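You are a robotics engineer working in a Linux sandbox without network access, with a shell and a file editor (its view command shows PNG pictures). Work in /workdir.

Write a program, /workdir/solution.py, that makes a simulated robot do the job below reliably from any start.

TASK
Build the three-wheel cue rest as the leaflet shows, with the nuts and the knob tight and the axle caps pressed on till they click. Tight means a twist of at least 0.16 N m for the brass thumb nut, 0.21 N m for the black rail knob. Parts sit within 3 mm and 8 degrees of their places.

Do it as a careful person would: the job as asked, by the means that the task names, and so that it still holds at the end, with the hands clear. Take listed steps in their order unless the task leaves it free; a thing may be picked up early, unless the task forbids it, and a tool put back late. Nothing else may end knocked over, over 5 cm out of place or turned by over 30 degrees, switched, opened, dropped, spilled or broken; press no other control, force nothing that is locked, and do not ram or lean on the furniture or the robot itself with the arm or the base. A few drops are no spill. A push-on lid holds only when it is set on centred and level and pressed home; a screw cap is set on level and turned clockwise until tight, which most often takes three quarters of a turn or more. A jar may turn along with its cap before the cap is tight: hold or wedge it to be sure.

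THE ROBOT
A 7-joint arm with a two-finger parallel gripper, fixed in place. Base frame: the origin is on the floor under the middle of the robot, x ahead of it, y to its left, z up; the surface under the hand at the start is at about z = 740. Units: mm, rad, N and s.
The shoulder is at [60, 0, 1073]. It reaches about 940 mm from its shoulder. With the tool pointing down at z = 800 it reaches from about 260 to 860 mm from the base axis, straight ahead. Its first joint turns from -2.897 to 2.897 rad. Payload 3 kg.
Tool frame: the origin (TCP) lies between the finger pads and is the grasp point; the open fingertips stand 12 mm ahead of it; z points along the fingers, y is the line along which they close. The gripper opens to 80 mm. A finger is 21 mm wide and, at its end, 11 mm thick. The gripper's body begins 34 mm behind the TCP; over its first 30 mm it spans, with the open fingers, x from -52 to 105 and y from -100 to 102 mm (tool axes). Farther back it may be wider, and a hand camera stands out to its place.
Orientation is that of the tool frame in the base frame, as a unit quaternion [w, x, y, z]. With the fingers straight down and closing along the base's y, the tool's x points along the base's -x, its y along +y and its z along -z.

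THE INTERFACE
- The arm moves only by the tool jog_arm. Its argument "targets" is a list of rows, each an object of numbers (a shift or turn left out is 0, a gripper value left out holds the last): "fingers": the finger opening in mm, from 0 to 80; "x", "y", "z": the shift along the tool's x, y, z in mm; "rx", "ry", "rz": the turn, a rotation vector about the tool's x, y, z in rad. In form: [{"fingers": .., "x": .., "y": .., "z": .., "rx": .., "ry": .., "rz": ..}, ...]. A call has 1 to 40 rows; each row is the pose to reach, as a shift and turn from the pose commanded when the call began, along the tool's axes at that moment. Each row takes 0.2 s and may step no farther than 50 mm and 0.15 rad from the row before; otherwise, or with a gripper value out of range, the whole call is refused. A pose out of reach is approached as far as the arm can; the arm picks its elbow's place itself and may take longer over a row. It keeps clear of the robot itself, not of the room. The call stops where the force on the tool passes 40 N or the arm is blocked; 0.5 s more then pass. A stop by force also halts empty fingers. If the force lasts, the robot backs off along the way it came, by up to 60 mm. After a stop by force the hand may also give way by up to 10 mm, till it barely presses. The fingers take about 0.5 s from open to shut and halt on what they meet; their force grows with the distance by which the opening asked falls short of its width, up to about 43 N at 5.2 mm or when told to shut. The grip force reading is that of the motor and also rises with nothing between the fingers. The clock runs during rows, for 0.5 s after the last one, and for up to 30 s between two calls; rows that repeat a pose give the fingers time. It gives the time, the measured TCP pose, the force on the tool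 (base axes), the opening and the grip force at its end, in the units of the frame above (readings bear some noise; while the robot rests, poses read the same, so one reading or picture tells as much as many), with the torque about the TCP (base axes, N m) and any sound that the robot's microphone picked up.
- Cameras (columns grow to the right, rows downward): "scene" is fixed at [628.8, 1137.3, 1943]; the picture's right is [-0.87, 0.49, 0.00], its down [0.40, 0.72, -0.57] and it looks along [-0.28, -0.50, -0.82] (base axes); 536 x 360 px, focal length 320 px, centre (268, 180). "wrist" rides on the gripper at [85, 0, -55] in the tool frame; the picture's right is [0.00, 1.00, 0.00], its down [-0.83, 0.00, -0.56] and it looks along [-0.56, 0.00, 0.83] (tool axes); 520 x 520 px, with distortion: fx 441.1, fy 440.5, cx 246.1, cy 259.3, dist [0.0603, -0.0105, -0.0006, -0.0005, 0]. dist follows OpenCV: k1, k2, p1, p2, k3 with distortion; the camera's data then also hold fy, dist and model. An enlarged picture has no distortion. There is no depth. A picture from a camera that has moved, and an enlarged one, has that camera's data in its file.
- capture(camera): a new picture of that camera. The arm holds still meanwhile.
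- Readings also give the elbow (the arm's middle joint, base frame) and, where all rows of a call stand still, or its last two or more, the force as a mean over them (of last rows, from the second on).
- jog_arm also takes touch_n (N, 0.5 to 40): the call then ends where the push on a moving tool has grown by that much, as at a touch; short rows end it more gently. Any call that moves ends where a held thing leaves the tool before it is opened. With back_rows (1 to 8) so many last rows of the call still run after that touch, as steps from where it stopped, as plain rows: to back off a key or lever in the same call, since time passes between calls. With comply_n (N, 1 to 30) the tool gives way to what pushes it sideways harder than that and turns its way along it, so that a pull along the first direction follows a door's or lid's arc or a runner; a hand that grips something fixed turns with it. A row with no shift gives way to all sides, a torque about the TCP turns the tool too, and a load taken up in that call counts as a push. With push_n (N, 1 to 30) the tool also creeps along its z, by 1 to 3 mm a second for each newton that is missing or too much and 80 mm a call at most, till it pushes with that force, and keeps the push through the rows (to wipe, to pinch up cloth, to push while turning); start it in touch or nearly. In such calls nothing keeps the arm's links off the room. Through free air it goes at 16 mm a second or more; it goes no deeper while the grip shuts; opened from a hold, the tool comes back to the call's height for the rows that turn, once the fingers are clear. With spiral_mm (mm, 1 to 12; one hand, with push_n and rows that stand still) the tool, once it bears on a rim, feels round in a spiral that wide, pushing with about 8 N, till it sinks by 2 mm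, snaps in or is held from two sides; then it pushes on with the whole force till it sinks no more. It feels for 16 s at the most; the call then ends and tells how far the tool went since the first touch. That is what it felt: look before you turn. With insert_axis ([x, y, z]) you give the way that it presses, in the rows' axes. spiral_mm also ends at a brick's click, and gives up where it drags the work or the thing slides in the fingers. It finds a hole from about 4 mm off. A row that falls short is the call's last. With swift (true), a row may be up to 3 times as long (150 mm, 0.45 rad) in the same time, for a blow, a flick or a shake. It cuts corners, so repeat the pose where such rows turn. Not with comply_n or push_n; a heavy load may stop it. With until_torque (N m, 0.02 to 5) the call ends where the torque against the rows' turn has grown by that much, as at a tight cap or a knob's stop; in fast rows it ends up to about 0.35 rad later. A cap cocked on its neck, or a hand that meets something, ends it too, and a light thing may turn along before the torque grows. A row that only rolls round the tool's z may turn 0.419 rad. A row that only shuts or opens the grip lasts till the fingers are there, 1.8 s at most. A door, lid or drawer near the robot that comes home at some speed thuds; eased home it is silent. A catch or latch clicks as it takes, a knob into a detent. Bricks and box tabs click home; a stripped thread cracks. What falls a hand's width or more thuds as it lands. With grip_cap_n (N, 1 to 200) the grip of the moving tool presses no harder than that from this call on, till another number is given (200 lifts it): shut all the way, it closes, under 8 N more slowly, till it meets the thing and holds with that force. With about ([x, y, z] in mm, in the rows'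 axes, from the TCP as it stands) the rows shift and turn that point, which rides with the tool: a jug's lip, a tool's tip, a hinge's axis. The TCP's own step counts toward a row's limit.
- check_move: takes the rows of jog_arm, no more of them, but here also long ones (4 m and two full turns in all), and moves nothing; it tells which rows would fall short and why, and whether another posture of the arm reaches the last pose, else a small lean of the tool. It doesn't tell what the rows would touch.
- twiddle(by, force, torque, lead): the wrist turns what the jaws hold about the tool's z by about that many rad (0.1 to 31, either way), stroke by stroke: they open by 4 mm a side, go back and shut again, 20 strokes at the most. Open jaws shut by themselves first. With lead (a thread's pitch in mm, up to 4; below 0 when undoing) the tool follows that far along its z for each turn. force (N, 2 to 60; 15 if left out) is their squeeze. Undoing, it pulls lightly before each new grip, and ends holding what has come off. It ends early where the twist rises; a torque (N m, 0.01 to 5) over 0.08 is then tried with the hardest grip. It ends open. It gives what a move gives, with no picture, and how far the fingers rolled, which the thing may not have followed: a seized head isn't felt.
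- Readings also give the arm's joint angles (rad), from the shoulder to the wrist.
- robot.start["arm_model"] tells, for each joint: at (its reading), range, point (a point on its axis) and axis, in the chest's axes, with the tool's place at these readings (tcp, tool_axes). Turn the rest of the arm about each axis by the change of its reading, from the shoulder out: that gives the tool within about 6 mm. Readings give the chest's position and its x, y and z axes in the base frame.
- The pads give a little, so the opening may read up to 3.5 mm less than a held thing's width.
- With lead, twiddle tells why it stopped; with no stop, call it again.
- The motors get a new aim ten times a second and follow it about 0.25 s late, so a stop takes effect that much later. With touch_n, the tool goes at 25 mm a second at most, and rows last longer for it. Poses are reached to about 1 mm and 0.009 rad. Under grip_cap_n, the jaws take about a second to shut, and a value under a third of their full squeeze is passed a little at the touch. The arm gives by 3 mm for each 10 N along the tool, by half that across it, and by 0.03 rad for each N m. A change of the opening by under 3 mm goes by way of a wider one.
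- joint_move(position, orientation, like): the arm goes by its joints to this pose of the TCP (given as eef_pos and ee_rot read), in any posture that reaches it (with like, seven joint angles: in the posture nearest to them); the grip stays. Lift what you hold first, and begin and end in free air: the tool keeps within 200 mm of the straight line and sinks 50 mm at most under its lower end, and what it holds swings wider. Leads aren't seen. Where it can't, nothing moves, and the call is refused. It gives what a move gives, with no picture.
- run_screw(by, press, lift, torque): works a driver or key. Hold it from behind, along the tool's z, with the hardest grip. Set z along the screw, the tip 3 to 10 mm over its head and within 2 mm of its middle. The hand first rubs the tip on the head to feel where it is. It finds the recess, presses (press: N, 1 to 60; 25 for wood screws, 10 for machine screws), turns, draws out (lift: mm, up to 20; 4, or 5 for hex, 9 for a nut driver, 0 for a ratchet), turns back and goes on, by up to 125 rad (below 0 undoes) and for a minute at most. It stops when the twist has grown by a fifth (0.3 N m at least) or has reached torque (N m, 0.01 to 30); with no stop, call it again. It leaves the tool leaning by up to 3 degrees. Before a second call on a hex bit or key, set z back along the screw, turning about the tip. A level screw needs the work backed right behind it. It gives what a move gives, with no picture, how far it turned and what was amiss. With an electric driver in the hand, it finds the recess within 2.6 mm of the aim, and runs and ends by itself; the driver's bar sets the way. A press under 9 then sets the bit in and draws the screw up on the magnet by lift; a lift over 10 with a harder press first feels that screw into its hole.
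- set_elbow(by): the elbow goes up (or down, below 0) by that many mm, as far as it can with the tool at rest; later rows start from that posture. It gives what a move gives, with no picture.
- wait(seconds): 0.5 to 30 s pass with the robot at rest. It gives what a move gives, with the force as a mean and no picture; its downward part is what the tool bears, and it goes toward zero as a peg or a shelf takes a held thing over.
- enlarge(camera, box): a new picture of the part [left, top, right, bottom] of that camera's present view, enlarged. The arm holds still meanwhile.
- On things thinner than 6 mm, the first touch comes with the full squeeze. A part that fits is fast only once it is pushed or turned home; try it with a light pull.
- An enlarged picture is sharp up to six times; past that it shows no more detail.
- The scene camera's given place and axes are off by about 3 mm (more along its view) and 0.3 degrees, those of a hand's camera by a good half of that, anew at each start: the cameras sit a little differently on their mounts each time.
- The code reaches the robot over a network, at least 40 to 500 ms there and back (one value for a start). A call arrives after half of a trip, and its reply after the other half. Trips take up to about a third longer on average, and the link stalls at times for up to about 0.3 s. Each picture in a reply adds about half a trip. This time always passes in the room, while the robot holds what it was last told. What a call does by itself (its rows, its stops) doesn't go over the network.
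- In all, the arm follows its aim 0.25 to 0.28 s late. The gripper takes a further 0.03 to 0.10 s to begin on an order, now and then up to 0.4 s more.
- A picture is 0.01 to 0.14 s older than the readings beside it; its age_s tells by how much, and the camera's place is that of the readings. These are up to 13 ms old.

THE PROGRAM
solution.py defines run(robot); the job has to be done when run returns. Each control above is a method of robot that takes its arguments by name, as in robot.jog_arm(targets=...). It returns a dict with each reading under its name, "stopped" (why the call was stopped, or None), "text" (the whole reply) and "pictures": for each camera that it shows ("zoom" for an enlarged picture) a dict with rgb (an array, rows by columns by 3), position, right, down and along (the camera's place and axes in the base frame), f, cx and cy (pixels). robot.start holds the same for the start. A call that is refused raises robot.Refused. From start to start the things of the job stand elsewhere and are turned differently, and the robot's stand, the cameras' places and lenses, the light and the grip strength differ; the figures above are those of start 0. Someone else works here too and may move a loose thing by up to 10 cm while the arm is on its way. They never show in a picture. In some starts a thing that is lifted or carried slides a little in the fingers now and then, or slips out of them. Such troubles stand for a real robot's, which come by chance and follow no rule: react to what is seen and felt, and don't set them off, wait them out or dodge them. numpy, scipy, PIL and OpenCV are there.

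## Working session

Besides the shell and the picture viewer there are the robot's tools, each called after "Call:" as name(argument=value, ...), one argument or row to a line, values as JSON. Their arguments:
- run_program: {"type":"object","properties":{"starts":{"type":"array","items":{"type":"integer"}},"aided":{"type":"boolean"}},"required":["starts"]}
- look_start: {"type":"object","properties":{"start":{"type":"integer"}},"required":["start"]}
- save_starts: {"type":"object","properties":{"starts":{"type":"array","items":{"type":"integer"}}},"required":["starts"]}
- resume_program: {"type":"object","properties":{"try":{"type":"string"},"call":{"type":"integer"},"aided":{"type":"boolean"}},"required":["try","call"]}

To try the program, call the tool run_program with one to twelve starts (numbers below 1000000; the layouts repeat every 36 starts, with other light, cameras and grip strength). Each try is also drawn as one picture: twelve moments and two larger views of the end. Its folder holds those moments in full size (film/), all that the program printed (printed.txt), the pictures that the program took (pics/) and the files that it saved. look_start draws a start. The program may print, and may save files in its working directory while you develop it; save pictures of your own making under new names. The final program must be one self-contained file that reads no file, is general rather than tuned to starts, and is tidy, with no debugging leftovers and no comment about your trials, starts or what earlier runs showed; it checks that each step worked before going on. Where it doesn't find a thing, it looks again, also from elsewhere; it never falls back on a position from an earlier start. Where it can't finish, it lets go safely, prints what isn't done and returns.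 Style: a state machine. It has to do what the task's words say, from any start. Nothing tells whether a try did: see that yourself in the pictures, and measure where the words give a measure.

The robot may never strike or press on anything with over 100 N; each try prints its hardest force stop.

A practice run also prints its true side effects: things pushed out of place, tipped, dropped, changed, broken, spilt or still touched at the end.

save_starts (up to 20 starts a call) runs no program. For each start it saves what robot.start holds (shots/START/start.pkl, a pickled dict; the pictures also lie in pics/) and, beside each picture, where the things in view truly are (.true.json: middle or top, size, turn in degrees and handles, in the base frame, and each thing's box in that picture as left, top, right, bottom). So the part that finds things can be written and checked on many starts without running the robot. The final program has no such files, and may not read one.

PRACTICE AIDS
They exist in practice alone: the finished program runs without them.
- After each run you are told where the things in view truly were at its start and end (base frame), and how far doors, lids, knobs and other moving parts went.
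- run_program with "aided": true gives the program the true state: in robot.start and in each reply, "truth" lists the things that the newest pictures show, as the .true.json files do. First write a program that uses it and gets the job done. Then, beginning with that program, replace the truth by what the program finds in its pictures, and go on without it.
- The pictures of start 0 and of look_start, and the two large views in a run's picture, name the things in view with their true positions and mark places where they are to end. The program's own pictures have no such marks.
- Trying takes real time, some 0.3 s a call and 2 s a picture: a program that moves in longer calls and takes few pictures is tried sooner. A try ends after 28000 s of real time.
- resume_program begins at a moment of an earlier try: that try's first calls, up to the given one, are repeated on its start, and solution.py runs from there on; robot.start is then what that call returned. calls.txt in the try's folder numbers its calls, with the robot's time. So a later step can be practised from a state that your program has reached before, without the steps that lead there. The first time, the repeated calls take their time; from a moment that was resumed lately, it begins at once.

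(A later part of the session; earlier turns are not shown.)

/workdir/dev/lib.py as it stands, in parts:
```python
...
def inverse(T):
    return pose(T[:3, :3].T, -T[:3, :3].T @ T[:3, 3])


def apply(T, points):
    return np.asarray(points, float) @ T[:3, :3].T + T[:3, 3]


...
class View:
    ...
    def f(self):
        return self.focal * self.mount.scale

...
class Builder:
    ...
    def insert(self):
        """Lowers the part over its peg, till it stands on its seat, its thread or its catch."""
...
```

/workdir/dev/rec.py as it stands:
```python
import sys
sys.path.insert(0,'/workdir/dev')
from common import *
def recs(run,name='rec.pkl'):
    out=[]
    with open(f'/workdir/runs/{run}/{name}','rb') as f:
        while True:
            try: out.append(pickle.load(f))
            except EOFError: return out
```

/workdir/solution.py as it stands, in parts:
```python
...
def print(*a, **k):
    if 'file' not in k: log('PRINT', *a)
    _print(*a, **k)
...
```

```bash
cd /workdir/tmp/x_start3; python3 -c "
import sys; sys.path.insert(0,'/workdir')
import solution; print(solution.TODO)"; cat > /workdir/dev/undef.py <<'EOF'
import ast,builtins,sys,re
src=open('/workdir/dev/lib.py').read(); t=ast.parse(src)
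names={n.id for n in ast.walk(t) if isinstance(n,ast.Name) and isinstance(n.ctx,ast.Store)}|{n.name for n in ast.walk(t) if isinstance(n,(ast.FunctionDef,ast.ClassDef))}|{a.arg for n in ast.walk(t) if isinstance(n,ast.arguments) for a in n.args+n.kwonlyargs+[x for x in (n.vararg,n.kwarg) if x]}|{(a.asname or a.name) for n in ast.walk(t) if isinstance(n,(ast.Import,ast.ImportFrom)) for a in n.names}|{n.name for n in ast.walk(t) if isinstance(n,ast.ExceptHandler)}
loads={n.id for n in ast.walk(t) if isinstance(n,ast.Name) and isinstance(n.ctx,ast.Load)}
attrs={n.attr for n in ast.walk(t) if isinstance(n,ast.Attribute) and isinstance(n.ctx,ast.Load)}
print('undefined',loads-names-set(dir(builtins)))
print('unused',{n for n in names if n and n not in loads and n not in attrs and not n.startswith('__')})
stored={n.attr for n in ast.walk(t) if isinstance(n,ast.Attribute) and isinstance(n.ctx,ast.Store)}
print('unused attrs',stored-attrs)
selfl={n.attr for n in ast.walk(t) if isinstance(n,ast.Attribute) and isinstance(n.value,ast.Name) and n.value.id=='self'}
print('self undefined',selfl-stored-names)
print('long',[i+1 for i,l in enumerate(src.split('\n')) if len(l)>120], 'lines',src.count('\n'))
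EOF
python3 /workdir/dev/undef.py
```

```text
{17, 2, 3, 19, 6, 9, 12}
undefined set()
unused {'_'}
unused attrs set()
self undefined set()
long [1350, 1493, 1816] lines 2060
```

Call:
run_program(
  starts=[0,7,8,11,12,13,15,16,17,19],
  aided=true,
)

```text
start 0: the program ran to its end; ended at 2362 s after 1498 calls; force stops 0; side effects: none; picture: runs/021_start0/film.png
truly, at the start (base frame, mm): blue slide arm middle [813.0, -278.0, 757.0], turned -147.0 degrees; wide steel washer middle [562.0, -138.0, 758.0], turned -135.0 degrees; white nylon spacer middle [419.0, -441.0, 753.0], turned -141.0 degrees; blue slide arm middle [675.0, -124.0, 766.0], turned 71.0 degrees; wide steel washer middle [605.0, -180.0, 758.0], turned -135.0 degrees; blue slide arm middle [713.0, -241.0, 766.0], turned -116.0 degrees; wide steel washer middle [647.0, -223.0, 758.0], turned -135.0 degrees; white nylon spacer middle [566.0, -446.0, 753.0], turned 13.0 degrees; orange rest wheel middle [402.0, -401.0, 754.0], turned -7.0 degrees; rail clamp bar middle [643.0, -13.0, 754.0], turned 175.0 degrees; brass thumb nut middle [626.0, -424.0, 748.0], turned -50.0 degrees; black rail knob middle [306.0, -305.0, 753.0], turned 140.0 degrees; cue rest frame middle [506.0, -308.0, 773.0], turned -135.0 degrees; cue rest board middle [511.0, -313.0, 750.0], turned -135.0 degrees
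truly, at the end (base frame, mm): blue slide arm middle [481.0, -360.0, 778.0], turned -105.0 degrees; wide steel washer middle [475.0, -379.0, 772.0], turned -165.0 degrees; orange rest wheel middle [524.0, -295.0, 784.0], turned 111.0 degrees; blue slide arm middle [552.0, -288.0, 778.0], turned 15.0 degrees; wide steel washer middle [573.0, -282.0, 772.0], turned 136.0 degrees; orange rest wheel middle [489.0, -331.0, 784.0], turned -108.0 degrees; blue slide arm middle [455.0, -261.0, 778.0], turned 135.0 degrees; white nylon spacer middle [524.0, -296.0, 775.0], turned 59.0 degrees; orange rest wheel middle [475.0, -282.0, 784.0], turned 8.0 degrees; rail clamp bar middle [575.0, -381.0, 780.0], turned -135.0 degrees; brass thumb nut middle [574.0, -282.0, 780.0], turned 168.0 degrees; black axle cap middle [475.0, -282.0, 795.0], turned 112.0 degrees; brass thumb nut middle [440.0, -245.0, 780.0], turned 0.0 degrees; black axle cap middle [524.0, -295.0, 795.0], turned 112.0 degrees; brass thumb nut middle [475.0, -379.0, 780.0], turned -5.0 degrees; black axle cap middle [488.0, -332.0, 795.0], turned 74.0 degrees
slide arm: test drop
washer: test drop
thumb nut: test drop
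spacer: test drop
wheel: test drop
axle cap: test drop
clamp bar: test drop
The cue rest is built.

start 7: the program ran to its end; ended at 4279 s after 2046 calls; force stops 0; side effects: none; picture: runs/021_start7/film.png
truly, at the start (base frame, mm): blue slide arm middle [94.0, 645.0, 766.0], turned 122.0 degrees; wide steel washer middle [208.0, 562.0, 758.0], turned -45.0 degrees; orange rest wheel middle [594.0, 168.0, 745.0], turned -18.0 degrees; blue slide arm middle [216.0, 662.0, 766.0], turned -37.0 degrees; wide steel washer middle [251.0, 605.0, 758.0], turned -45.0 degrees; orange rest wheel middle [566.0, 372.0, 754.0], turned 13.0 degrees; blue slide arm middle [221.0, 742.0, 766.0], turned -20.0 degrees; wide steel washer middle [293.0, 647.0, 758.0], turned -45.0 degrees; white nylon spacer middle [621.0, 303.0, 753.0], turned -156.0 degrees; orange rest wheel middle [513.0, 610.0, 745.0], turned -142.0 degrees; rail clamp bar middle [322.0, 768.0, 754.0], turned 139.0 degrees; brass thumb nut middle [572.0, 312.0, 756.0], turned -34.0 degrees; black axle cap middle [595.0, 259.0, 754.0], turned 137.0 degrees; brass thumb nut middle [428.0, 693.0, 748.0], turned 104.0 degrees; black axle cap middle [621.0, 390.0, 754.0], turned 41.0 degrees; brass thumb nut middle [485.0, 175.0, 748.0], turned -3.0 degrees
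truly, at the end (base frame, mm): blue slide arm middle [356.0, 553.0, 778.0], turned 104.0 degrees; wide steel washer middle [447.0, 475.0, 772.0], turned -154.0 degrees; orange rest wheel middle [399.0, 488.0, 784.0], turned 27.0 degrees; blue slide arm middle [329.0, 456.0, 778.0], turned -136.0 degrees; orange rest wheel middle [362.0, 525.0, 784.0], turned 151.0 degrees; blue slide arm middle [427.0, 480.0, 778.0], turned -14.0 degrees; wide steel washer middle [350.0, 574.0, 772.0], turned -60.0 degrees; white nylon spacer middle [363.0, 526.0, 775.0], turned -144.0 degrees; orange rest wheel middle [351.0, 476.0, 784.0], turned -84.0 degrees; rail clamp bar middle [449.0, 575.0, 780.0], turned -45.0 degrees; brass thumb nut middle [350.0, 574.0, 780.0], turned -19.0 degrees; black axle cap middle [399.0, 487.0, 795.0], turned -35.0 degrees; brass thumb nut middle [313.0, 440.0, 780.0], turned 151.0 degrees; black axle cap middle [363.0, 525.0, 795.0], turned 71.0 degrees; brass thumb nut middle [447.0, 475.0, 780.0], turned -2.0 degrees; black axle cap middle [350.0, 476.0, 795.0], turned -22.0 degrees
slide arm: test drop
washer: test drop
thumb nut: test drop
spacer: the fingers can't get at the part
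spacer: test drop
wheel: test drop
axle cap: test drop
clamp bar: the fingers missed the part
rail knob: test drop
rail knob: the fingers met something
The cue rest is built.

start 8: the program ran to its end; ended at 1373 s after 607 calls; force stops 0; side effects: none; picture: runs/021_start8/film.png
truly, at the start (base frame, mm): blue slide arm middle [153.0, 698.0, 766.0], turned 48.0 degrees; white nylon spacer middle [625.0, 334.0, 753.0], turned -135.0 degrees; orange rest wheel middle [562.0, 465.0, 752.0], turned -96.0 degrees; white nylon spacer middle [556.0, 141.0, 744.0], turned -127.0 degrees; orange rest wheel middle [555.0, 327.0, 754.0], turned 133.0 degrees; blue slide arm middle [198.0, 642.0, 766.0], turned -96.0 degrees; white nylon spacer middle [603.0, 387.0, 753.0], turned -9.0 degrees; orange rest wheel middle [520.0, 359.0, 754.0], turned 34.0 degrees; rail clamp bar middle [407.0, 625.0, 752.0], turned 148.0 degrees; brass thumb nut middle [357.0, 285.0, 756.0], turned 180.0 degrees; black axle cap middle [405.0, 197.0, 745.0], turned -31.0 degrees; brass thumb nut middle [530.0, 503.0, 752.0], turned -91.0 degrees; black axle cap middle [467.0, 320.0, 754.0], turned 17.0 degrees; brass thumb nut middle [494.0, 159.0, 756.0], turned 104.0 degrees; black rail knob middle [627.0, 243.0, 750.0], turned 116.0 degrees; cue rest frame middle [343.0, 471.0, 773.0], turned -45.0 degrees
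truly, at the end (base frame, mm): blue slide arm middle [318.0, 517.0, 778.0], turned 106.0 degrees; wide steel washer middle [173.0, 527.0, 758.0], turned -45.0 degrees; blue slide arm middle [154.0, 609.0, 789.0], turned -68.0 degrees; wide steel washer middle [216.0, 569.0, 758.0], turned -45.0 degrees; orange rest wheel middle [555.0, 327.0, 754.0], turned 133.0 degrees; blue slide arm middle [292.0, 419.0, 778.0], turned -135.0 degrees; wide steel washer middle [258.0, 612.0, 758.0], turned -45.0 degrees; orange rest wheel middle [520.0, 359.0, 754.0], turned 34.0 degrees; rail clamp bar middle [407.0, 625.0, 752.0], turned 148.0 degrees; brass thumb nut middle [357.0, 285.0, 756.0], turned 180.0 degrees; brass thumb nut middle [494.0, 159.0, 756.0], turned 104.0 degrees; black rail knob middle [627.0, 243.0, 750.0], turned 116.0 degrees
slide arm: test drop
slide arm: the fingers can't get at the part
slide arm: the fingers can't get at the part
slide arm: the fingers can't get at the part
Not done: 1 x slide arm, 3 x washer, 3 x thumb nut, 3 x spacer, 3 x wheel, 3 x axle cap, 1 x clamp bar, 1 x rail knob

start 11: the program ran to its end; ended at 3395 s after 1703 calls; force stops 0; side effects: none; picture: runs/021_start11/film.png
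truly, at the start (base frame, mm): blue slide arm middle [522.0, 354.0, 757.0], turned 104.0 degrees; wide steel washer middle [595.0, 350.0, 758.0], turned -90.0 degrees; white nylon spacer middle [760.0, -23.0, 753.0], turned 114.0 degrees; orange rest wheel middle [748.0, 41.0, 754.0], turned -94.0 degrees; blue slide arm middle [556.0, 537.0, 766.0], turned 80.0 degrees; wide steel washer middle [655.0, 350.0, 758.0], turned -90.0 degrees; blue slide arm middle [631.0, 549.0, 765.0], turned 82.0 degrees; wide steel washer middle [715.0, 350.0, 758.0], turned -90.0 degrees; white nylon spacer middle [535.0, 31.0, 744.0], turned 79.0 degrees; rail clamp bar middle [801.0, 476.0, 754.0], turned -16.0 degrees; black axle cap middle [630.0, 21.0, 754.0], turned 134.0 degrees; black axle cap middle [618.0, 55.0, 754.0], turned -105.0 degrees; black axle cap middle [573.0, 68.0, 754.0], turned -33.0 degrees; black rail knob middle [820.0, -144.0, 758.0], turned -149.0 degrees; cue rest frame middle [676.0, 190.0, 773.0], turned -90.0 degrees; cue rest board middle [683.0, 190.0, 750.0], turned -90.0 degrees
truly, at the end (base frame, mm): blue slide arm middle [606.0, 193.0, 778.0], turned 180.0 degrees; wide steel washer middle [703.0, 261.0, 772.0], turned -105.0 degrees; white nylon spacer middle [635.0, 193.0, 775.0], turned 129.0 degrees; blue slide arm middle [691.0, 242.0, 778.0], turned 59.0 degrees; wide steel washer middle [701.0, 123.0, 772.0], turned -121.0 degrees; white nylon spacer middle [676.0, 218.0, 775.0], turned 58.0 degrees; blue slide arm middle [691.0, 141.0, 778.0], turned -60.0 degrees; wide steel washer middle [582.0, 192.0, 772.0], turned -106.0 degrees; white nylon spacer middle [654.0, 203.0, 757.0], turned 134.0 degrees; rail clamp bar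 middle [801.0, 476.0, 754.0], turned -16.0 degrees; brass thumb nut middle [702.0, 122.0, 780.0], turned 6.0 degrees; brass thumb nut middle [582.0, 193.0, 780.0], turned -142.0 degrees; brass thumb nut middle [703.0, 261.0, 780.0], turned 127.0 degrees; black axle cap middle [573.0, 68.0, 754.0], turned -33.0 degrees; cue rest frame middle [677.0, 192.0, 773.0], turned -90.0 degrees; cue rest board middle [683.0, 190.0, 750.0], turned -90.0 degrees
slide arm: test drop
washer: test drop
washer: the fingers can't get at the part
thumb nut: test drop
spacer: test drop
spacer: the fingers can't get at the part
spacer: the fingers can't get at the part
spacer: the fingers can't get at the part
spacer: the fingers can't get at the part
spacer: the fingers can't get at the part
spacer: the fingers can't get at the part
spacer: the fingers can't get at the part
spacer: the fingers can't get at the part
spacer: the fingers can't get at the part
spacer: the fingers can't get at the part
spacer: the fingers can't get at the part
spacer: the fingers can't get at the part
spacer: the fingers can't get at the part
Not done: 1 x spacer, 3 x wheel, 3 x axle cap, 1 x clamp bar, 1 x rail knob

start 12: the program ran to its end; ended at 3287 s after 2060 calls; force stops 0; side effects: none; picture: runs/021_start12/film.png
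truly, at the start (base frame, mm): blue slide arm middle [781.0, 41.0, 766.0], turned -130.0 degrees; wide steel washer middle [668.0, -103.0, 758.0], turned -135.0 degrees; blue slide arm middle [794.0, -61.0, 766.0], turned -28.0 degrees; wide steel washer middle [711.0, -145.0, 758.0], turned -135.0 degrees; blue slide arm middle [893.0, -190.0, 766.0], turned -106.0 degrees; wide steel washer middle [753.0, -187.0, 758.0], turned -135.0 degrees; rail clamp bar middle [870.0, -14.0, 751.0], turned -76.0 degrees; brass thumb nut middle [670.0, -420.0, 756.0], turned -93.0 degrees; black axle cap middle [420.0, -248.0, 745.0], turned 17.0 degrees; black rail knob middle [471.0, -561.0, 758.0], turned -16.0 degrees; cue rest frame middle [612.0, -273.0, 773.0], turned -135.0 degrees; cue rest board middle [617.0, -278.0, 750.0], turned -135.0 degrees
truly, at the end (base frame, mm): blue slide arm middle [561.0, -225.0, 778.0], turned 135.0 degrees; orange rest wheel middle [630.0, -257.0, 784.0], turned 171.0 degrees; blue slide arm middle [657.0, -249.0, 778.0], turned 15.0 degrees; rail clamp bar middle [799.0, -355.0, 751.0], turned -135.0 degrees; brass thumb nut middle [678.0, -244.0, 780.0], turned -161.0 degrees; black axle cap middle [629.0, -257.0, 795.0], turned -66.0 degrees; black rail knob middle [471.0, -562.0, 758.0], turned -16.0 degrees; cue rest frame middle [611.0, -275.0, 773.0], turned -135.0 degrees; cue rest board middle [617.0, -278.0, 750.0], turned -135.0 degrees
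slide arm: test drop
washer: the arm was stopped on its way
washer: test drop
thumb nut: test drop
spacer: test drop
spacer: the fingers met something
spacer: the arm was stopped on its way
wheel: test drop
axle cap: test drop
clamp bar: test drop
Not done: 1 x clamp bar, 1 x rail knob

start 13: the program ran to its end; ended at 1539 s after 783 calls; force stops 0; side effects: none; picture: runs/021_start13/film.png
truly, at the start (base frame, mm): blue slide arm middle [141.0, 589.0, 766.0], turned -14.0 degrees; wide steel washer middle [209.0, 562.0, 758.0], turned -45.0 degrees; white nylon spacer middle [606.0, 518.0, 744.0], turned 147.0 degrees; orange rest wheel middle [547.0, 226.0, 754.0], turned 46.0 degrees; blue slide arm middle [216.0, 813.0, 766.0], turned 14.0 degrees; wide steel washer middle [251.0, 605.0, 758.0], turned -45.0 degrees; white nylon spacer middle [570.0, 151.0, 744.0], turned -77.0 degrees; orange rest wheel middle [395.0, 295.0, 752.0], turned 110.0 degrees; blue slide arm middle [183.0, 743.0, 766.0], turned 118.0 degrees; wide steel washer middle [293.0, 647.0, 758.0], turned -45.0 degrees; white nylon spacer middle [554.0, 571.0, 744.0], turned -101.0 degrees; orange rest wheel middle [454.0, 383.0, 754.0], turned 123.0 degrees; rail clamp bar middle [216.0, 658.0, 754.0], turned -134.0 degrees; brass thumb nut middle [467.0, 298.0, 756.0], turned 81.0 degrees; black axle cap middle [272.0, 386.0, 745.0], turned -81.0 degrees; brass thumb nut middle [569.0, 478.0, 756.0], turned 104.0 degrees
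truly, at the end (base frame, mm): blue slide arm middle [327.0, 455.0, 778.0], turned -134.0 degrees; wide steel washer middle [348.0, 573.0, 772.0], turned -60.0 degrees; orange rest wheel middle [547.0, 226.0, 754.0], turned 46.0 degrees; blue slide arm middle [353.0, 551.0, 778.0], turned 105.0 degrees; wide steel washer middle [379.0, 506.0, 750.0], turned -50.0 degrees; orange rest wheel middle [395.0, 295.0, 752.0], turned 110.0 degrees; blue slide arm middle [426.0, 481.0, 778.0], turned -15.0 degrees; wide steel washer middle [312.0, 439.0, 772.0], turned -60.0 degrees; orange rest wheel middle [454.0, 383.0, 754.0], turned 123.0 degrees; brass thumb nut middle [467.0, 298.0, 756.0], turned 81.0 degrees; black axle cap middle [272.0, 386.0, 745.0], turned -81.0 degrees; brass thumb nut middle [569.0, 478.0, 756.0], turned 104.0 degrees; brass thumb nut middle [627.0, 333.0, 756.0], turned -171.0 degrees; black rail knob middle [634.0, 441.0, 758.0], turned -43.0 degrees; cue rest frame middle [379.0, 506.0, 773.0], turned -45.0 degrees; cue rest board middle [384.0, 511.0, 750.0], turned -45.0 degrees
slide arm: the arm was stopped on its way
slide arm: test drop
washer: test drop
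washer: the fingers can't get at the part
washer: the fingers can't get at the part
washer: the fingers can't get at the part
washer: the fingers can't get at the part
washer: the fingers can't get at the part
washer: the fingers can't get at the part
washer: the fingers can't get at the part
washer: the fingers can't get at the part
washer: the fingers can't get at the part
washer: the fingers can't get at the part
washer: the fingers can't get at the part
washer: the fingers can't get at the part
Not done: 1 x washer, 3 x thumb nut, 3 x spacer, 3 x wheel, 3 x axle cap, 1 x clamp bar, 1 x rail knob

start 15: the program ran to its end; ended at 3434 s after 1730 calls; force stops 0; side effects: none; picture: runs/021_start15/film.png
truly, at the start (base frame, mm): blue slide arm middle [0.0, 659.0, 766.0], turned -43.0 degrees; white nylon spacer middle [561.0, 403.0, 744.0], turned -105.0 degrees; orange rest wheel middle [514.0, 373.0, 754.0], turned 170.0 degrees; blue slide arm middle [90.0, 575.0, 766.0], turned -125.0 degrees; orange rest wheel middle [527.0, 436.0, 750.0], turned 24.0 degrees; blue slide arm middle [114.0, 765.0, 766.0], turned 141.0 degrees; rail clamp bar middle [205.0, 778.0, 751.0], turned 86.0 degrees; brass thumb nut middle [559.0, 311.0, 756.0], turned 31.0 degrees; black axle cap middle [484.0, 404.0, 754.0], turned 68.0 degrees; brass thumb nut middle [447.0, 276.0, 756.0], turned 26.0 degrees; black axle cap middle [491.0, 83.0, 745.0], turned -1.0 degrees; black rail knob middle [554.0, 221.0, 756.0], turned 40.0 degrees; cue rest frame middle [273.0, 471.0, 773.0], turned -45.0 degrees; cue rest board middle [278.0, 476.0, 750.0], turned -45.0 degrees; cue rest leaflet middle [541.0, 635.0, 873.0], turned -51.0 degrees
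truly, at the end (base frame, mm): blue slide arm middle [247.0, 516.0, 778.0], turned 105.0 degrees; blue slide arm middle [221.0, 418.0, 778.0], turned -136.0 degrees; blue slide arm middle [317.0, 445.0, 778.0], turned -14.0 degrees; wide steel washer middle [241.0, 537.0, 772.0], turned -45.0 degrees; rail clamp bar middle [205.0, 778.0, 751.0], turned 86.0 degrees; cue rest frame middle [273.0, 471.0, 773.0], turned -45.0 degrees
slide arm: test drop
Not done: 1 x washer, 3 x thumb nut, 3 x spacer, 3 x wheel, 3 x axle cap, 1 x clamp bar, 1 x rail knob

start 16: the program ran to its end; ended at 2430 s after 1332 calls; force stops 0; side effects: none; picture: runs/021_start16/film.png
truly, at the start (base frame, mm): blue slide arm middle [599.0, 345.0, 766.0], turned 47.0 degrees; white nylon spacer middle [515.0, -6.0, 744.0], turned 116.0 degrees; orange rest wheel middle [547.0, -108.0, 754.0], turned 106.0 degrees; blue slide arm middle [738.0, 258.0, 766.0], turned 1.0 degrees; white nylon spacer middle [838.0, -57.0, 744.0], turned 37.0 degrees; orange rest wheel middle [512.0, -156.0, 745.0], turned 46.0 degrees; blue slide arm middle [700.0, 334.0, 766.0], turned 89.0 degrees; white nylon spacer middle [736.0, -369.0, 744.0], turned 84.0 degrees; orange rest wheel middle [796.0, -280.0, 754.0], turned -50.0 degrees; rail clamp bar middle [802.0, 351.0, 754.0], turned -159.0 degrees; brass thumb nut middle [771.0, -224.0, 756.0], turned 125.0 degrees; black axle cap middle [697.0, -279.0, 754.0], turned 42.0 degrees; brass thumb nut middle [816.0, -203.0, 756.0], turned -74.0 degrees; black axle cap middle [697.0, -99.0, 754.0], turned 34.0 degrees; brass thumb nut middle [638.0, -382.0, 748.0], turned 24.0 degrees; black axle cap middle [620.0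, -154.0, 754.0], turned 8.0 degrees
truly, at the end (base frame, mm): blue slide arm middle [692.0, 91.0, 778.0], turned 60.0 degrees; wide steel washer middle [702.0, 109.0, 772.0], turned -2.0 degrees; white nylon spacer middle [647.0, 46.0, 753.0], turned 108.0 degrees; blue slide arm middle [604.0, 41.0, 778.0], turned 180.0 degrees; wide steel washer middle [700.0, -29.0, 772.0], turned -106.0 degrees; white nylon spacer middle [678.0, 65.0, 775.0], turned 84.0 degrees; blue slide arm middle [691.0, -10.0, 778.0], turned -61.0 degrees; wide steel washer middle [582.0, 41.0, 772.0], turned -106.0 degrees; white nylon spacer middle [633.0, 41.0, 775.0], turned 113.0 degrees; rail clamp bar middle [802.0, 351.0, 754.0], turned -159.0 degrees; brass thumb nut middle [582.0, 41.0, 780.0], turned 125.0 degrees; brass thumb nut middle [702.0, 109.0, 780.0], turned -61.0 degrees; brass thumb nut middle [701.0, -29.0, 780.0], turned -152.0 degrees; cue rest frame middle [676.0, 40.0, 773.0], turned -91.0 degrees; cue rest board middle [683.0, 40.0, 750.0], turned -90.0 degrees; cue rest leaflet middle [963.0, 62.0, 873.0], turned -91.0 degrees
slide arm: test drop
washer: test drop
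thumb nut: test drop
thumb nut: the arm was stopped on its way
thumb nut: the fingers can't get at the part
spacer: test drop
spacer: the fingers can't get at the part
spacer: the fingers can't get at the part
spacer: the fingers can't get at the part
spacer: the fingers can't get at the part
spacer: the fingers can't get at the part
spacer: the fingers can't get at the part
spacer: the fingers can't get at the part
spacer: the fingers can't get at the part
spacer: the fingers can't get at the part
spacer: the fingers can't get at the part
spacer: the fingers can't get at the part
spacer: the fingers can't get at the part
spacer: the fingers can't get at the part
Not done: 1 x spacer, 3 x wheel, 3 x axle cap, 1 x clamp bar, 1 x rail knob

start 17: the program ran to its end; ended at 2013 s after 1008 calls; force stops 1, the hardest at 40 N; side effects: none; picture: runs/021_start17/film.png
truly, at the start (base frame, mm): blue slide arm middle [22.0, 702.0, 766.0], turned -76.0 degrees; white nylon spacer middle [578.0, 239.0, 744.0], turned -168.0 degrees; orange rest wheel middle [613.0, 323.0, 754.0], turned -53.0 degrees; blue slide arm middle [154.0, 682.0, 766.0], turned -145.0 degrees; orange rest wheel middle [519.0, 420.0, 754.0], turned -4.0 degrees; blue slide arm middle [118.0, 800.0, 766.0], turned -35.0 degrees; white nylon spacer middle [482.0, 277.0, 753.0], turned 69.0 degrees; orange rest wheel middle [495.0, 218.0, 754.0], turned 171.0 degrees; rail clamp bar middle [273.0, 790.0, 754.0], turned 122.0 degrees; black axle cap middle [423.0, 389.0, 754.0], turned -9.0 degrees; brass thumb nut middle [600.0, 405.0, 756.0], turned -59.0 degrees; black axle cap middle [407.0, 293.0, 754.0], turned 179.0 degrees; brass thumb nut middle [554.0,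 295.0, 756.0], turned -163.0 degrees; black axle cap middle [674.0, 411.0, 754.0], turned 170.0 degrees; black rail knob middle [573.0, 359.0, 758.0], turned -79.0 degrees; cue rest frame middle [343.0, 541.0, 773.0], turned -45.0 degrees
truly, at the end (base frame, mm): blue slide arm middle [318.0, 587.0, 778.0], turned 106.0 degrees; wide steel washer middle [312.0, 609.0, 772.0], turned -60.0 degrees; blue slide arm middle [292.0, 489.0, 778.0], turned -136.0 degrees; wide steel washer middle [336.0, 529.0, 750.0], turned -19.0 degrees; blue slide arm middle [389.0, 516.0, 778.0], turned -15.0 degrees; wide steel washer middle [277.0, 474.0, 772.0], turned -60.0 degrees; rail clamp bar middle [274.0, 790.0, 754.0], turned 122.0 degrees; brass thumb nut middle [229.0, 440.0, 748.0], turned -33.0 degrees; black rail knob middle [573.0, 359.0, 758.0], turned -79.0 degrees; cue rest frame middle [343.0, 541.0, 773.0], turned -45.0 degrees; cue rest board middle [349.0, 547.0, 750.0], turned -45.0 degrees; cue rest leaflet middle [491.0, 775.0, 873.0], turned -43.0 degrees
slide arm: test drop
slide arm: the fingers can't get at the part
slide arm: the fingers can't get at the part
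slide arm: the fingers can't get at the part
slide arm: the fingers can't get at the part
slide arm: the fingers can't get at the part
slide arm: the fingers can't get at the part
washer: test drop
washer: the fingers can't get at the part
washer: the fingers can't get at the part
washer: the fingers can't get at the part
washer: the fingers can't get at the part
washer: the fingers can't get at the part
washer: the fingers can't get at the part
washer: the fingers can't get at the part
washer: the fingers can't get at the part
washer: the fingers can't get at the part
washer: the fingers can't get at the part
Not done: 1 x washer, 3 x thumb nut, 3 x spacer, 3 x wheel, 3 x axle cap, 1 x clamp bar, 1 x rail knob

start 19: the program ran to its end; ended at 1752 s after 840 calls; force stops 0; side effects: none; picture: runs/021_start19/film.png
truly, at the start (base frame, mm): blue slide arm middle [433.0, 395.0, 765.0], turned 52.0 degrees; wide steel washer middle [495.0, 350.0, 758.0], turned -90.0 degrees; blue slide arm middle [423.0, 520.0, 760.0], turned 96.0 degrees; wide steel washer middle [555.0, 350.0, 758.0], turned -90.0 degrees; white nylon spacer middle [426.0, 168.0, 744.0], turned -57.0 degrees; blue slide arm middle [657.0, 536.0, 766.0], turned -73.0 degrees; wide steel washer middle [615.0, 350.0, 758.0], turned -90.0 degrees; orange rest wheel middle [720.0, 122.0, 754.0], turned -42.0 degrees; rail clamp bar middle [578.0, 442.0, 754.0], turned 8.0 degrees; black axle cap middle [425.0, 117.0, 745.0], turned -136.0 degrees; cue rest frame middle [576.0, 190.0, 773.0], turned -90.0 degrees; cue rest board middle [583.0, 190.0, 750.0], turned -90.0 degrees
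truly, at the end (base frame, mm): blue slide arm middle [503.0, 189.0, 778.0], turned 180.0 degrees; wide steel washer middle [495.0, 350.0, 758.0], turned -90.0 degrees; blue slide arm middle [520.0, 34.0, 789.0], turned -146.0 degrees; wide steel washer middle [555.0, 350.0, 758.0], turned -90.0 degrees; blue slide arm middle [590.0, 240.0, 778.0], turned 60.0 degrees; wide steel washer middle [615.0, 350.0, 758.0], turned -90.0 degrees; rail clamp bar middle [578.0, 442.0, 754.0], turned 8.0 degrees
slide arm: test drop
Not done: 1 x slide arm, 3 x washer, 3 x thumb nut, 3 x spacer, 3 x wheel, 3 x axle cap, 1 x clamp bar, 1 x rail knob
```

```bash
cd /workdir; for s in 0 7 8 11 12 13 15 16 17 19; do echo "== $s"; grep -h "XDROP\|END" runs/021_start$s/log.txt | cut -c13-230 | sed 's/\.0//g; s/  */ /g'; done
```

```text
== 0
#130 XDROP from [ 254 -49.88] now [([29, -19, 20], 3), ([29, 51, 17], 0), ([-59, -0, 17], 0)]
#275 XDROP from [304 81.68] now [([-67, 160, -3], 0), ([27, 83, 6], 34), ([-80, -0, 11], 0)]
#517 XDROP from [56.89 43.12] now [([56, 43, 7], 0), ([-81, -0, 19], 0)]
#775 XDROP from [-28.88 -13.92] now [([-30, -40, 4], 180), ([153, -53, -8], 0)]
#963 XDROP from [ -7.94 -69.35] now [([-9, -69, 5], 0)]
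#1135 XDROP from [-59.33 -71.67] now [([-59, -72, 5], 0)]
#1286 XDROP from [65.94 699] now [([77, 52, 11], 139)]
#1498 END 20 hitches [0, 0, 3, 0, 2, 0, 0, 2, 0, 2, 0, 0, 1, 0, 0, 1, 0, 0, 2, 0] cpu 849
== 7
#140 XDROP from [ 23.38 -28.81] now [([29, 51, 17], 0), ([-58, -1, 17], 0), ([8, -31, 18], 7)]
#298 XDROP from [44.35 59.29] now [([52, 54, 6], 33), ([-80, -0, 11], 0), ([54, 160, -3], 0)]
#816 XDROP from [ 17.61 -86.65] now [([40, 69, 19], 0), ([-80, -0, 19], 0), ([21, -86, 7], 0)]
#1076 XDROP from [ 16.14 -81.22] now [([24, -87, 4], 0), ([16, 26, 14], 0)]
#1208 XDROP from [ 6.58 -457] now [([-76, -391, -16], 0), ([-60, -41, 5], 0), ([-28, -1, 23], 0)]
#1436 XDROP from [ 71 -35.88] now [([-10, -49, 5], 180)]
#1698 XDROP from [ 96.18 -177] now []
#2046 END 20 hitches [0, 0, 3, 0, 2, 2, 0, 0, 2, 1, 0, 1, 0, 1, 0, 2, 0, 4, 4, 6] cpu 1182
== 8
#139 XDROP from [-8.67 456] now [([30, 50, 17], 0), ([-14, 37, 36], 31), ([-58, -1, 17], 0)]
#607 END 2 hitches [0, 0, 16, 0, 0, 0, 0, 0, 0, 0, 0, 0, 0, 0, 0, 0, 0, 0, 0, 0] cpu 654
== 11
#64 XDROP from [-61.98 -1.39] now [([-50, -35, 19], 12), ([-105, 346, 5], 0), ([-30, 358, 4], 11)]
#233 XDROP from [-778 12.97] now [([-64, 161, -3], 0), ([-79, 19, 6], 33), ([56, 160, -3], 0)]
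#992 XDROP from [ 40.19 -90.99] now [([21, -130, -5], 180)]
#1220 XDROP from [-19.73 -10.33] now [([-27, 0, 14], 0), ([-8, 10, -4], 90)]
#1703 END 11 hitches [2, 0, 0, 2, 0, 5, 0, 0, 3, 0, 2, 16, 0, 0, 0, 0, 0, 0, 0, 0] cpu 1594
== 12
#103 XDROP from [53.53 70.52] now [([-87, 342, 5], 0), ([-58, -0, 17], 0), ([87, 71, 15], 15)]
#298 XDROP from [-565 58.94] now [([-65, 162, -3], 0), ([-57, 61, 1], 0), ([55, 162, -3], 0)]
#659 XDROP from [ 57.79 -72.51] now [([108, -79, -0], 158)]
#924 XDROP from [ 43.56 -56.28] now [([-28, 0, 14], 0), ([106, -84, -4], 90), ([15, 26, 14], 0)]
#1146 XDROP from [-27.85 -22.46] now [([-28, -21, 10], 25)]
#1313 XDROP from [-341 -11.25] now [([-58, -30, 8], 90)]
#1559 XDROP from [100.78 20.32] now [([204, 77, -10], 144)]
#2060 END 18 hitches [0, 3, 0, 2, 0, 0, 0, 0, 3, 0, 0, 6, 2, 0, 0, 3, 0, 2, 16, 0] cpu 1157
== 13
#223 XDROP from [ 33.64 -27.37] now [([-58, 2, 17], 0), ([28, 51, 17], 0), ([43, -12, 17], 0)]
#383 XDROP from [24. -6.18] now [([40, 70, 11], 0), ([15, 1, -11], 0), ([-80, 1, 11], 0)]
#783 END 5 hitches [0, 2, 3, 0, 0, 16, 0, 0, 0, 0, 0, 0, 0, 0, 0, 0, 0, 0, 0, 0] cpu 783
== 15
#137 XDROP from [ 29.48 -50.79] now [([29, 52, 17], 0), ([-59, -1, 17], 0), ([14, -29, 17], 0)]
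#1730 END 5 hitches [0, 1, 2, 1, 0, 16, 0, 0, 0, 0, 0, 0, 0, 0, 0, 0, 0, 0, 0, 0] cpu 1989
== 16
#99 XDROP from [294 82.69] now [([41, 107, 15], 22), ([-58, -0, 17], 0), ([39, 293, 5], 0)]
#259 XDROP from [19.73 78.83] now [([19, 79, 3], 13), ([-6, 160, -3], 0)]
#590 XDROP from [ 22.6 -100.17] now [([-80, -0, 19], 0), ([40, 69, 19], 0), ([24, -105, -0], 60)]
#864 XDROP from [ 1.78 20.21] now [([-15, 5, -8], 180), ([177, -96, -17], 0), ([-29, -0, 14], 0)]
#1332 END 11 hitches [0, 2, 0, 0, 2, 0, 0, 0, 5, 0, 4, 16, 0, 0, 0, 0, 0, 0, 0, 0] cpu 1066
== 17
#134 XDROP from [19.98 0.88] now [([29, 50, 17], 0), ([-59, -1, 17], 0), ([-21, 2, 8], 89)]
#432 XDROP from [20.53 0.32] now [([39, 70, 11], 0), ([-0, -4, -11], 180)]
#1008 END 5 hitches [0, 0, 11, 0, 0, 16, 0, 0, 0, 0, 0, 0, 0, 0, 0, 0, 0, 0, 0, 0] cpu 1205
== 19
#96 XDROP from [30.8 44.29] now [([-58, -2, 17], 0), ([-14, 48, -0], 169), ([96, 346, 5], 0)]
#840 END 2 hitches [0, 4, 16, 0, 0, 0, 0, 0, 0, 0, 0, 0, 0, 0, 0, 0, 0, 0, 0, 0] cpu 948
```

```bash
cd /workdir; export W=170; grep -n "CHOOSE 5" runs/021_start15/log.txt | head -2 | cut -c1-60; dev/lq 021_start15 350 470 | grep -v guess | head -50
```

```text
200: 1571   672 #405 CHOOSE 5 washer hitches 0 q [ 0.65 -0.0
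208: 1613   702 #413 CHOOSE 5 washer hitches 0 q [ 0.69 -0.1
#352 in_hand [0.34 0.21 9.6 ] moved [0.15 0.21 0.23] axis [0. 0.01] ag [0.6] w 19.0 truth d [ 0.08 -0.8 0.05] tilt 1
#358 in_hand [0.39 0.23 9.58] moved [ 0.05 0.02 -0.02] axis [0. 0.01] ag [0.63] w 19.0 truth d [ 0.07 0.02 -0.44] tilt 2
#363 height 12.06 xy [0.26 0.48] F [-0.3 -1.1 -0.5]
#364 height 2.16 xy [-0.64 -0.42] F [ 0.7 -0.6 -0.4]
#371 on_peg [-0.14 0.45 0.41 0. 0.01 0. ] ag [0.65] truth d [ 0.34 0.13 -0.52] tilt 0
#375 on_peg [ 1.82 0.53 -0.36 0.01 -0. 0. ] ag [0.56] truth d [-0.16 -0.72 -0.22] tilt 0
#379 on_peg [ 1.95 0.69 -0.24 0.01 0. 0.01] ag [0.56 0.67] truth d [-0.1 -0.73 -0.33] tilt 0
#383 on_peg [ 1.8 0.2 -0.44 0. 0. 0. ] ag [0.59 0.54 0.5 ] truth d [ 0.06 -0.97 -0.14] tilt 0
#383 CENTRE 1 slide arm hitches 1
#397 on_peg [-0.05 0.65 -1.39 0.01 -0.02 -0. ] ag [0.52] truth d [ 0.86 -0.89 0.83] tilt 0
#405 locate spacer [204.5 332.94 744.29] tilt 1 ag [0.64 0.64] spot [ 0.77 -1.31] truth d [ 0.5 -0.94 -0.29] tilt 0
#405 locate axle cap [204.48 332.99 742.49] tilt 179 ag [0.67 0.69] spot [ 0.78 -1.36] truth d [279.52 71.01 11.51] tilt 0
#413 locate washer [215.22 313.21 776.41] tilt 46 ag [0.14 0.24] spot [ 7.55 -12.19]
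#413 locate spacer [223.11 301.76 745.9 ] tilt 8 ag [0.25 0.34] spot [-0.34 -0.74] truth d [-18.11 30.24 -1.9 ] tilt 0
#413 locate axle cap [223.1 301.85 745.92] tilt 0 ag [0.68 0.7 ] spot [-0.33 -0.84] truth d [ 0.9 -0.85 -0.92] tilt 0
#421 locate spacer [318.35 301.16 753. ] tilt 0 ag [0.44 0.61] spot [-0.54 1.06] truth d [ 0.65 -0.16 -0. ] tilt 0
#421 locate axle cap [318.3 301.18 751.52] tilt 180 ag [0.62 0.48] spot [-0.5 1.04] truth d [165.7 102.82 2.48] tilt 0
#429 locate spacer [483.64 404.58 754.41] tilt 10 ag [0.24 0.25] spot [-0.02 2.75] truth d [ 77.36 -1.58 -10.41] tilt 0
#429 locate axle cap [483.76 404.61 754.51] tilt 0 ag [0.57 0.68] spot [-0.14 2.71] truth d [ 0.24 -0.61 -0.51] tilt 0
#437 locate spacer [560.77 403.79 744.5 ] tilt 1 ag [0.52 0.64] spot [-0.88 -1.59] truth d [ 0.23 -0.79 -0.5 ] tilt 0
#437 locate axle cap [560.71 403.8 742.91] tilt 180 ag [0.7 0.61] spot [-0.82 -1.61] truth d [-76.71 0.2 11.09] tilt 0
#445 locate washer [489.42 82.73 748.4 ] tilt 59 ag [0.2 0.17] spot [0.38 0.15]
#445 locate spacer [490.83 83.45 745.47] tilt 7 ag [0.25 0.28] spot [-1.04 -0.57] truth d [ 70.17 319.55 -1.47] tilt 0
#445 locate axle cap [490.84 83.37 745.5 ] tilt 0 ag [0.68 0.69] spot [-1.04 -0.49] truth d [ 0.16 -0.37 -0.5 ] tilt 0
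#445 SEARCH 5 washer hitches 0
#463 {'wheel': 3, 'clamp bar': 1, 'rail knob': 1, 'thumb nut': 3, 'axle cap': 3, 'spacer': 3} [0.21 1.15 0.07] 0.9987144590988571 [-0.3 0.14 0.15]
```

View /workdir/runs/021_start15/film.png

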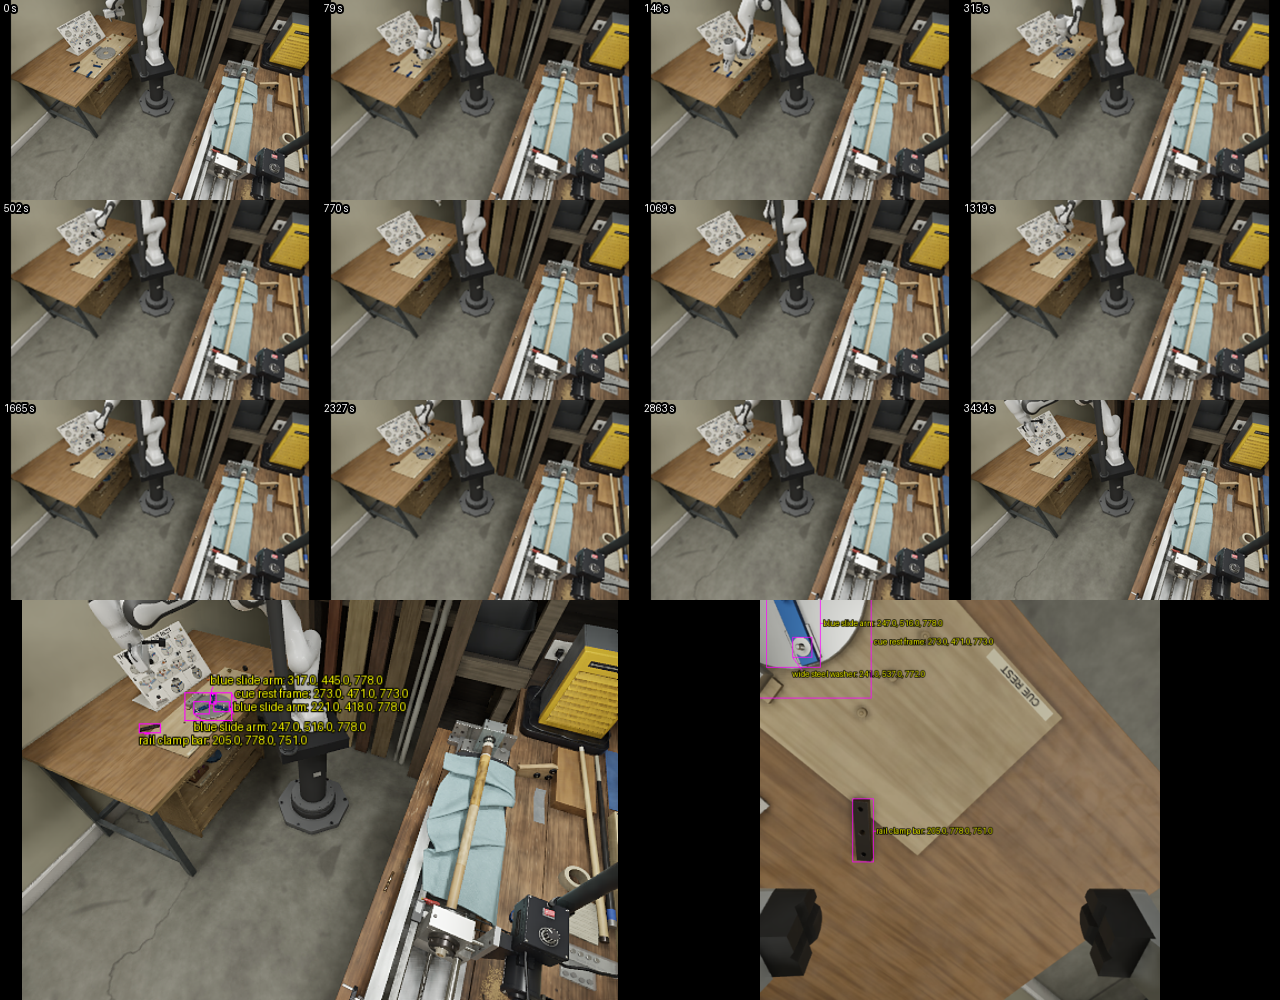

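```bash
cd /workdir; cat > tmp/w.py <<'EOF'
import sys; sys.path.insert(0,'/workdir/dev')
from rec import *
np.set_printoptions(precision=0,suppress=True,linewidth=200)
run,name=sys.argv[1],sys.argv[2]
seen={}
for r in recs(run):
    for t in r['truth']:
        if t['name'].endswith(name):
            k=tuple((apply(inverse(r['frame']),t['centre'])/4).round()*4)+(t.get('tilt',0)//10*10,)
            c=r['views'][0]['call']
            seen.setdefault(k,[c,c])[1]=c
for k,v in seen.items(): print(np.array(k),v,end='; ')
EOF
python3 tmp/w.py 021_start15 washer; echo; grep "SURVEY\|{'" runs/021_start15/log.txt | grep -v touch | head -5 | cut -c1-200; ls runs/021_start15/pics | wc -l; ls runs/021_start15/pics | head -30 | tr '\n' ' '; head -50 runs/021_start15/calls.txt | cut -c1-60 | tail -8
```

```text
[-68. 160.  -4.   0.] [44, 294]; [ -8. 160.  -4.   0.] [44, 170]; [ 52. 160.  -4.   0.] [58, 262]; [ -4. 160.  -4.   0.] [209, 209]; [ -8. 160.  36.   0.] [223, 223]; [-80.  -8.  44.   0.] [227, 227]; [-80.  -8.  36.   0.] [229, 229]; [-80. -20.   4.  10.] [241, 1586]; [-68. 160.  36.   0.] [307, 307]; [-80.  -0.  36.   0.] [311, 311]; [-80.  -0.  28.   0.] [313, 313]; [-80.  -4.  20.  70.] [326, 1586]; [ 56. 160.  -4.   0.] [338, 338]; [ 52. 160.  36.   0.] [352, 352]; [40. 68. 36.  0.] [356, 356]; [40. 72. 28.  0.] [358, 358]; [40. 68. 12.  0.] [371, 1578]; 
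   16     6 #4 SURVEY 0 slide arm hitches 0
  185    45 #40     {'slide arm': 3, 'wheel': 3, 'clamp bar': 1, 'rail knob': 1, 'thumb nut': 3, 'axle cap': 3, 'spacer': 3, 'washer': 3} [0.21 1.15 0.07] 0.9987144590988571 [-0.3   0.14  0.15]
  548   258 #159     {'wheel': 3, 'clamp bar': 1, 'rail knob': 1, 'thumb nut': 3, 'axle cap': 3, 'spacer': 3, 'washer': 3} [0.21 1.15 0.07] 0.9987144590988571 [-0.3   0.14  0.15]
 1033   454 #255     {'wheel': 3, 'clamp bar': 1, 'rail knob': 1, 'thumb nut': 3, 'axle cap': 3, 'spacer': 3, 'washer': 2} [0.21 1.15 0.07] 0.9987144590988571 [-0.3   0.14  0.15]
 1763   777 #463     {'wheel': 3, 'clamp bar': 1, 'rail knob': 1, 'thumb nut': 3, 'axle cap': 3, 'spacer': 3} [0.21 1.15 0.07] 0.9987144590988571 [-0.3   0.14  0.15]
1828
000_scene.json 000_scene.png 000_wrist.json 000_wrist.png 002_zoom.json 002_zoom.png 005_zoom.json 005_zoom.png 009_zoom.json 009_zoom.png 010_zoom.json 010_zoom.png 011_zoom.json 011_zoom.png 012_zoom.json 012_zoom.png 015_zoom.json 015_zoom.png 016_zoom.json 016_zoom.png 017_zoom.json 017_zoom.png 018_zoom.json 018_zoom.png 022_zoom.json 022_zoom.png 023_zoom.json 023_zoom.png 024_zoom.json 024_zoom.png 43 78.0 s enlarge
44 79.1 s enlarge
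45 79.4 s check_move
46 82.2 s jog_arm
47 82.3 s enlarge
48 83.4 s enlarge
49 98.7 s check_move
50 100.0 s jog_arm
```

```bash
cd /workdir; export W=170; dev/lg 021_start15 215 330 | grep -v "guess\|likeness\|locate spacer\|locate axle" | cut -c1-165 | head -70; cd runs/021_start15; python3 - <<'EOF'
import cv2,glob,numpy as np
fs=[f for f in sorted(glob.glob('d0*.jpg')) if 220<=int(f[1:5])<=245 or 305<=int(f[1:5])<=330]
print(fs)
ims=[cv2.resize(cv2.imread(f)[:,-520:],(320,320)) for f in fs][:12]
while len(ims)%4: ims.append(ims[0]*0)
cv2.imwrite('/workdir/tmp/a.png',np.vstack([np.hstack(ims[i:i+4]) for i in range(0,len(ims),4)]))
EOF
```

```text
#223 in_hand [-6.68 0.03 15.45] moved [-6.59 0.03 6.29] axis [ 0.09 -0.01] ag [0.42] w 18.8 truth d [ 3.2 -6.3 5.45] tilt 0
#223 CARRY 3 washer hitches 0
#225 INSERT 3 washer hitches 0
#227 frame [ 0.13 -0.29 -0.43] seat [0.05 0.13] ag [0.61]
#229 in_hand [-6.55 0.08 15.41] moved [ 0.12 0.05 -0.04] axis [ 0.09 -0.01] ag [0.5] w 18.8 truth d [ 3.32 -6. 6.02] tilt 5
#233 {'touch_n': 4} ['r 6: touch'] [-0.8, -0.2, 0.5] 18.8
#233 height 6.93 xy [-0.12 0.23] F [-0.8 -0.2 0.5]
#234 height 1.21 xy [1.14 0.7 ] F [ 0.5 -2.3 3.5]
#237 CHECK 3 washer hitches 0
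#241 frame [-0.08 0.3 0.23] seat [-0.14 0.03] ag [0.62]
#241 on_peg [ 0.32 -0.01 -1.48 -0.02 -0. -0. ] ag [0.17] truth d [ 14.97 -15.14 -6.39] tilt 15
#245 frame [ 0.15 -0.05 0.19] seat [ 0.24 -0.03] ag [0.58]
#245 on_peg [ 0.03 0.35 -0.87 -0.02 -0. 0. ] ag [0.18 0.21] truth d [ 14.28 -15.06 -6.99] tilt 15
#249 frame [ 0.03 0.08 -0.25] seat [-0.18 0.21] ag [0.53]
#249 on_peg [ 0.57 0.29 -1.21 -0.02 0.02 -0. ] ag [0.15 0.2 0.18] truth d [ 14.88 -14.94 -6.64] tilt 15
#249 SEARCH 3 washer hitches 1
#255 {'wheel': 3, 'clamp bar': 1, 'rail knob': 1, 'thumb nut': 3, 'axle cap': 3, 'spacer': 3, 'washer': 2} [0.21 1.15 0.07] 0.9987144590988571 [-0.3 0.14 0.15]
#255 COMB 3 washer hitches 1
#274 CHOOSE 3 washer hitches 1 q [ 0.55 0.25 0.79 1.82 -0.39 1.56 -0.4 ] elbow z 1364.7
#274 INSPECT 3 washer hitches 1
#282 locate washer [385.75 488.38 747.93] tilt 65 ag [0.1 0.4] spot [-7.81 10.59] no truth
#282 CHOOSE 3 washer hitches 1 q [ 0.21 0.58 0.8 2.05 -0.6 0.77 -0.72] elbow z 1304.7
#282 INSPECT 3 washer hitches 1
#290 locate washer [219.12 389.19 765.09] tilt 17 ag [0.51 0.49] spot [1.05 0.95] truth d [ 0.88 -0.19 -1.09] tilt 15
#290 CHOOSE 3 washer hitches 1 q [ 0.25 0.04 0.9 2.67 -0.07 0.45 -1.06] elbow z 1387.8
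#290 INSPECT 3 washer hitches 1
#298 locate washer [102.01 527.41 758.01] tilt 0 ag [0.55 0.66] spot [-3.48 1.49] truth d [-0.01 -0.41 -0.01] tilt 0
#298 PICK 3 washer hitches 1
#298 grasp w 20 32 yaw 0.87 lean 0.00 held [-0. -0. 9.2] [0. 0.] r 529
#307 in_hand [0.69 0.22 9.07] moved [0.03 0.22 0.13] axis [0.01 0. ] ag [0.69] w 18.9 truth d [ 0.29 -0.66 0.06] tilt 1
#307 CARRY 3 washer hitches 1
#309 INSERT 3 washer hitches 1
#311 frame [-0.24 -0.17 -0.17] seat [-0.14 -0.2 ] ag [0.54]
#313 in_hand [-3.47 0.12 14.07] moved [-4.15 -0.09 5.01] axis [0.07 0. ] ag [0.53] w 18.9 truth d [ 2.88 -4.16 3.44] tilt 1
#318 {'touch_n': 4} ['r 4: touch'] [-0.1, -0.5, 0.4] 18.9
#318 height 9.01 xy [-0.8 -1.2] F [-0.1 -0.5 0.4]
#319 height 4.51 xy [-0.76 -0.29] F [ 0.7 -1.2 6.6]
#322 CHECK 3 washer hitches 1
#326 frame [-0.02 -0.03 0.3 ] seat [ 0.18 -0.2 ] ag [0.44]
#326 on_peg [-0.2 0.37 1.83 -0.02 -0. -0. ] ag [0.37] truth d [ 2.18 -4.17 7.32] tilt 74
#330 frame [-0.09 -0.09 0.19] seat [ 0.11 -0.23] ag [0.52]
#330 on_peg [-0.26 0.33 0.49 0.01 -0.01 -0. ] ag [0.35 0.22] truth d [ 2.05 -4.02 8.66] tilt 74
#330 CHOOSE 3 washer hitches 1 q [-0.04 0.29 1.18 2.61 -0.6 0.49 -1.93] elbow z 1363.3
#330 CHECK 0 slide arm hitches 0
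['d0223_hand_washer.jpg', 'd0229_hand_washer.jpg', 'd0241_peg_washer.jpg', 'd0245_peg_washer.jpg', 'd0307_hand_washer.jpg', 'd0313_hand_washer.jpg', 'd0326_peg_washer.jpg', 'd0330_peg_washer.jpg']
```

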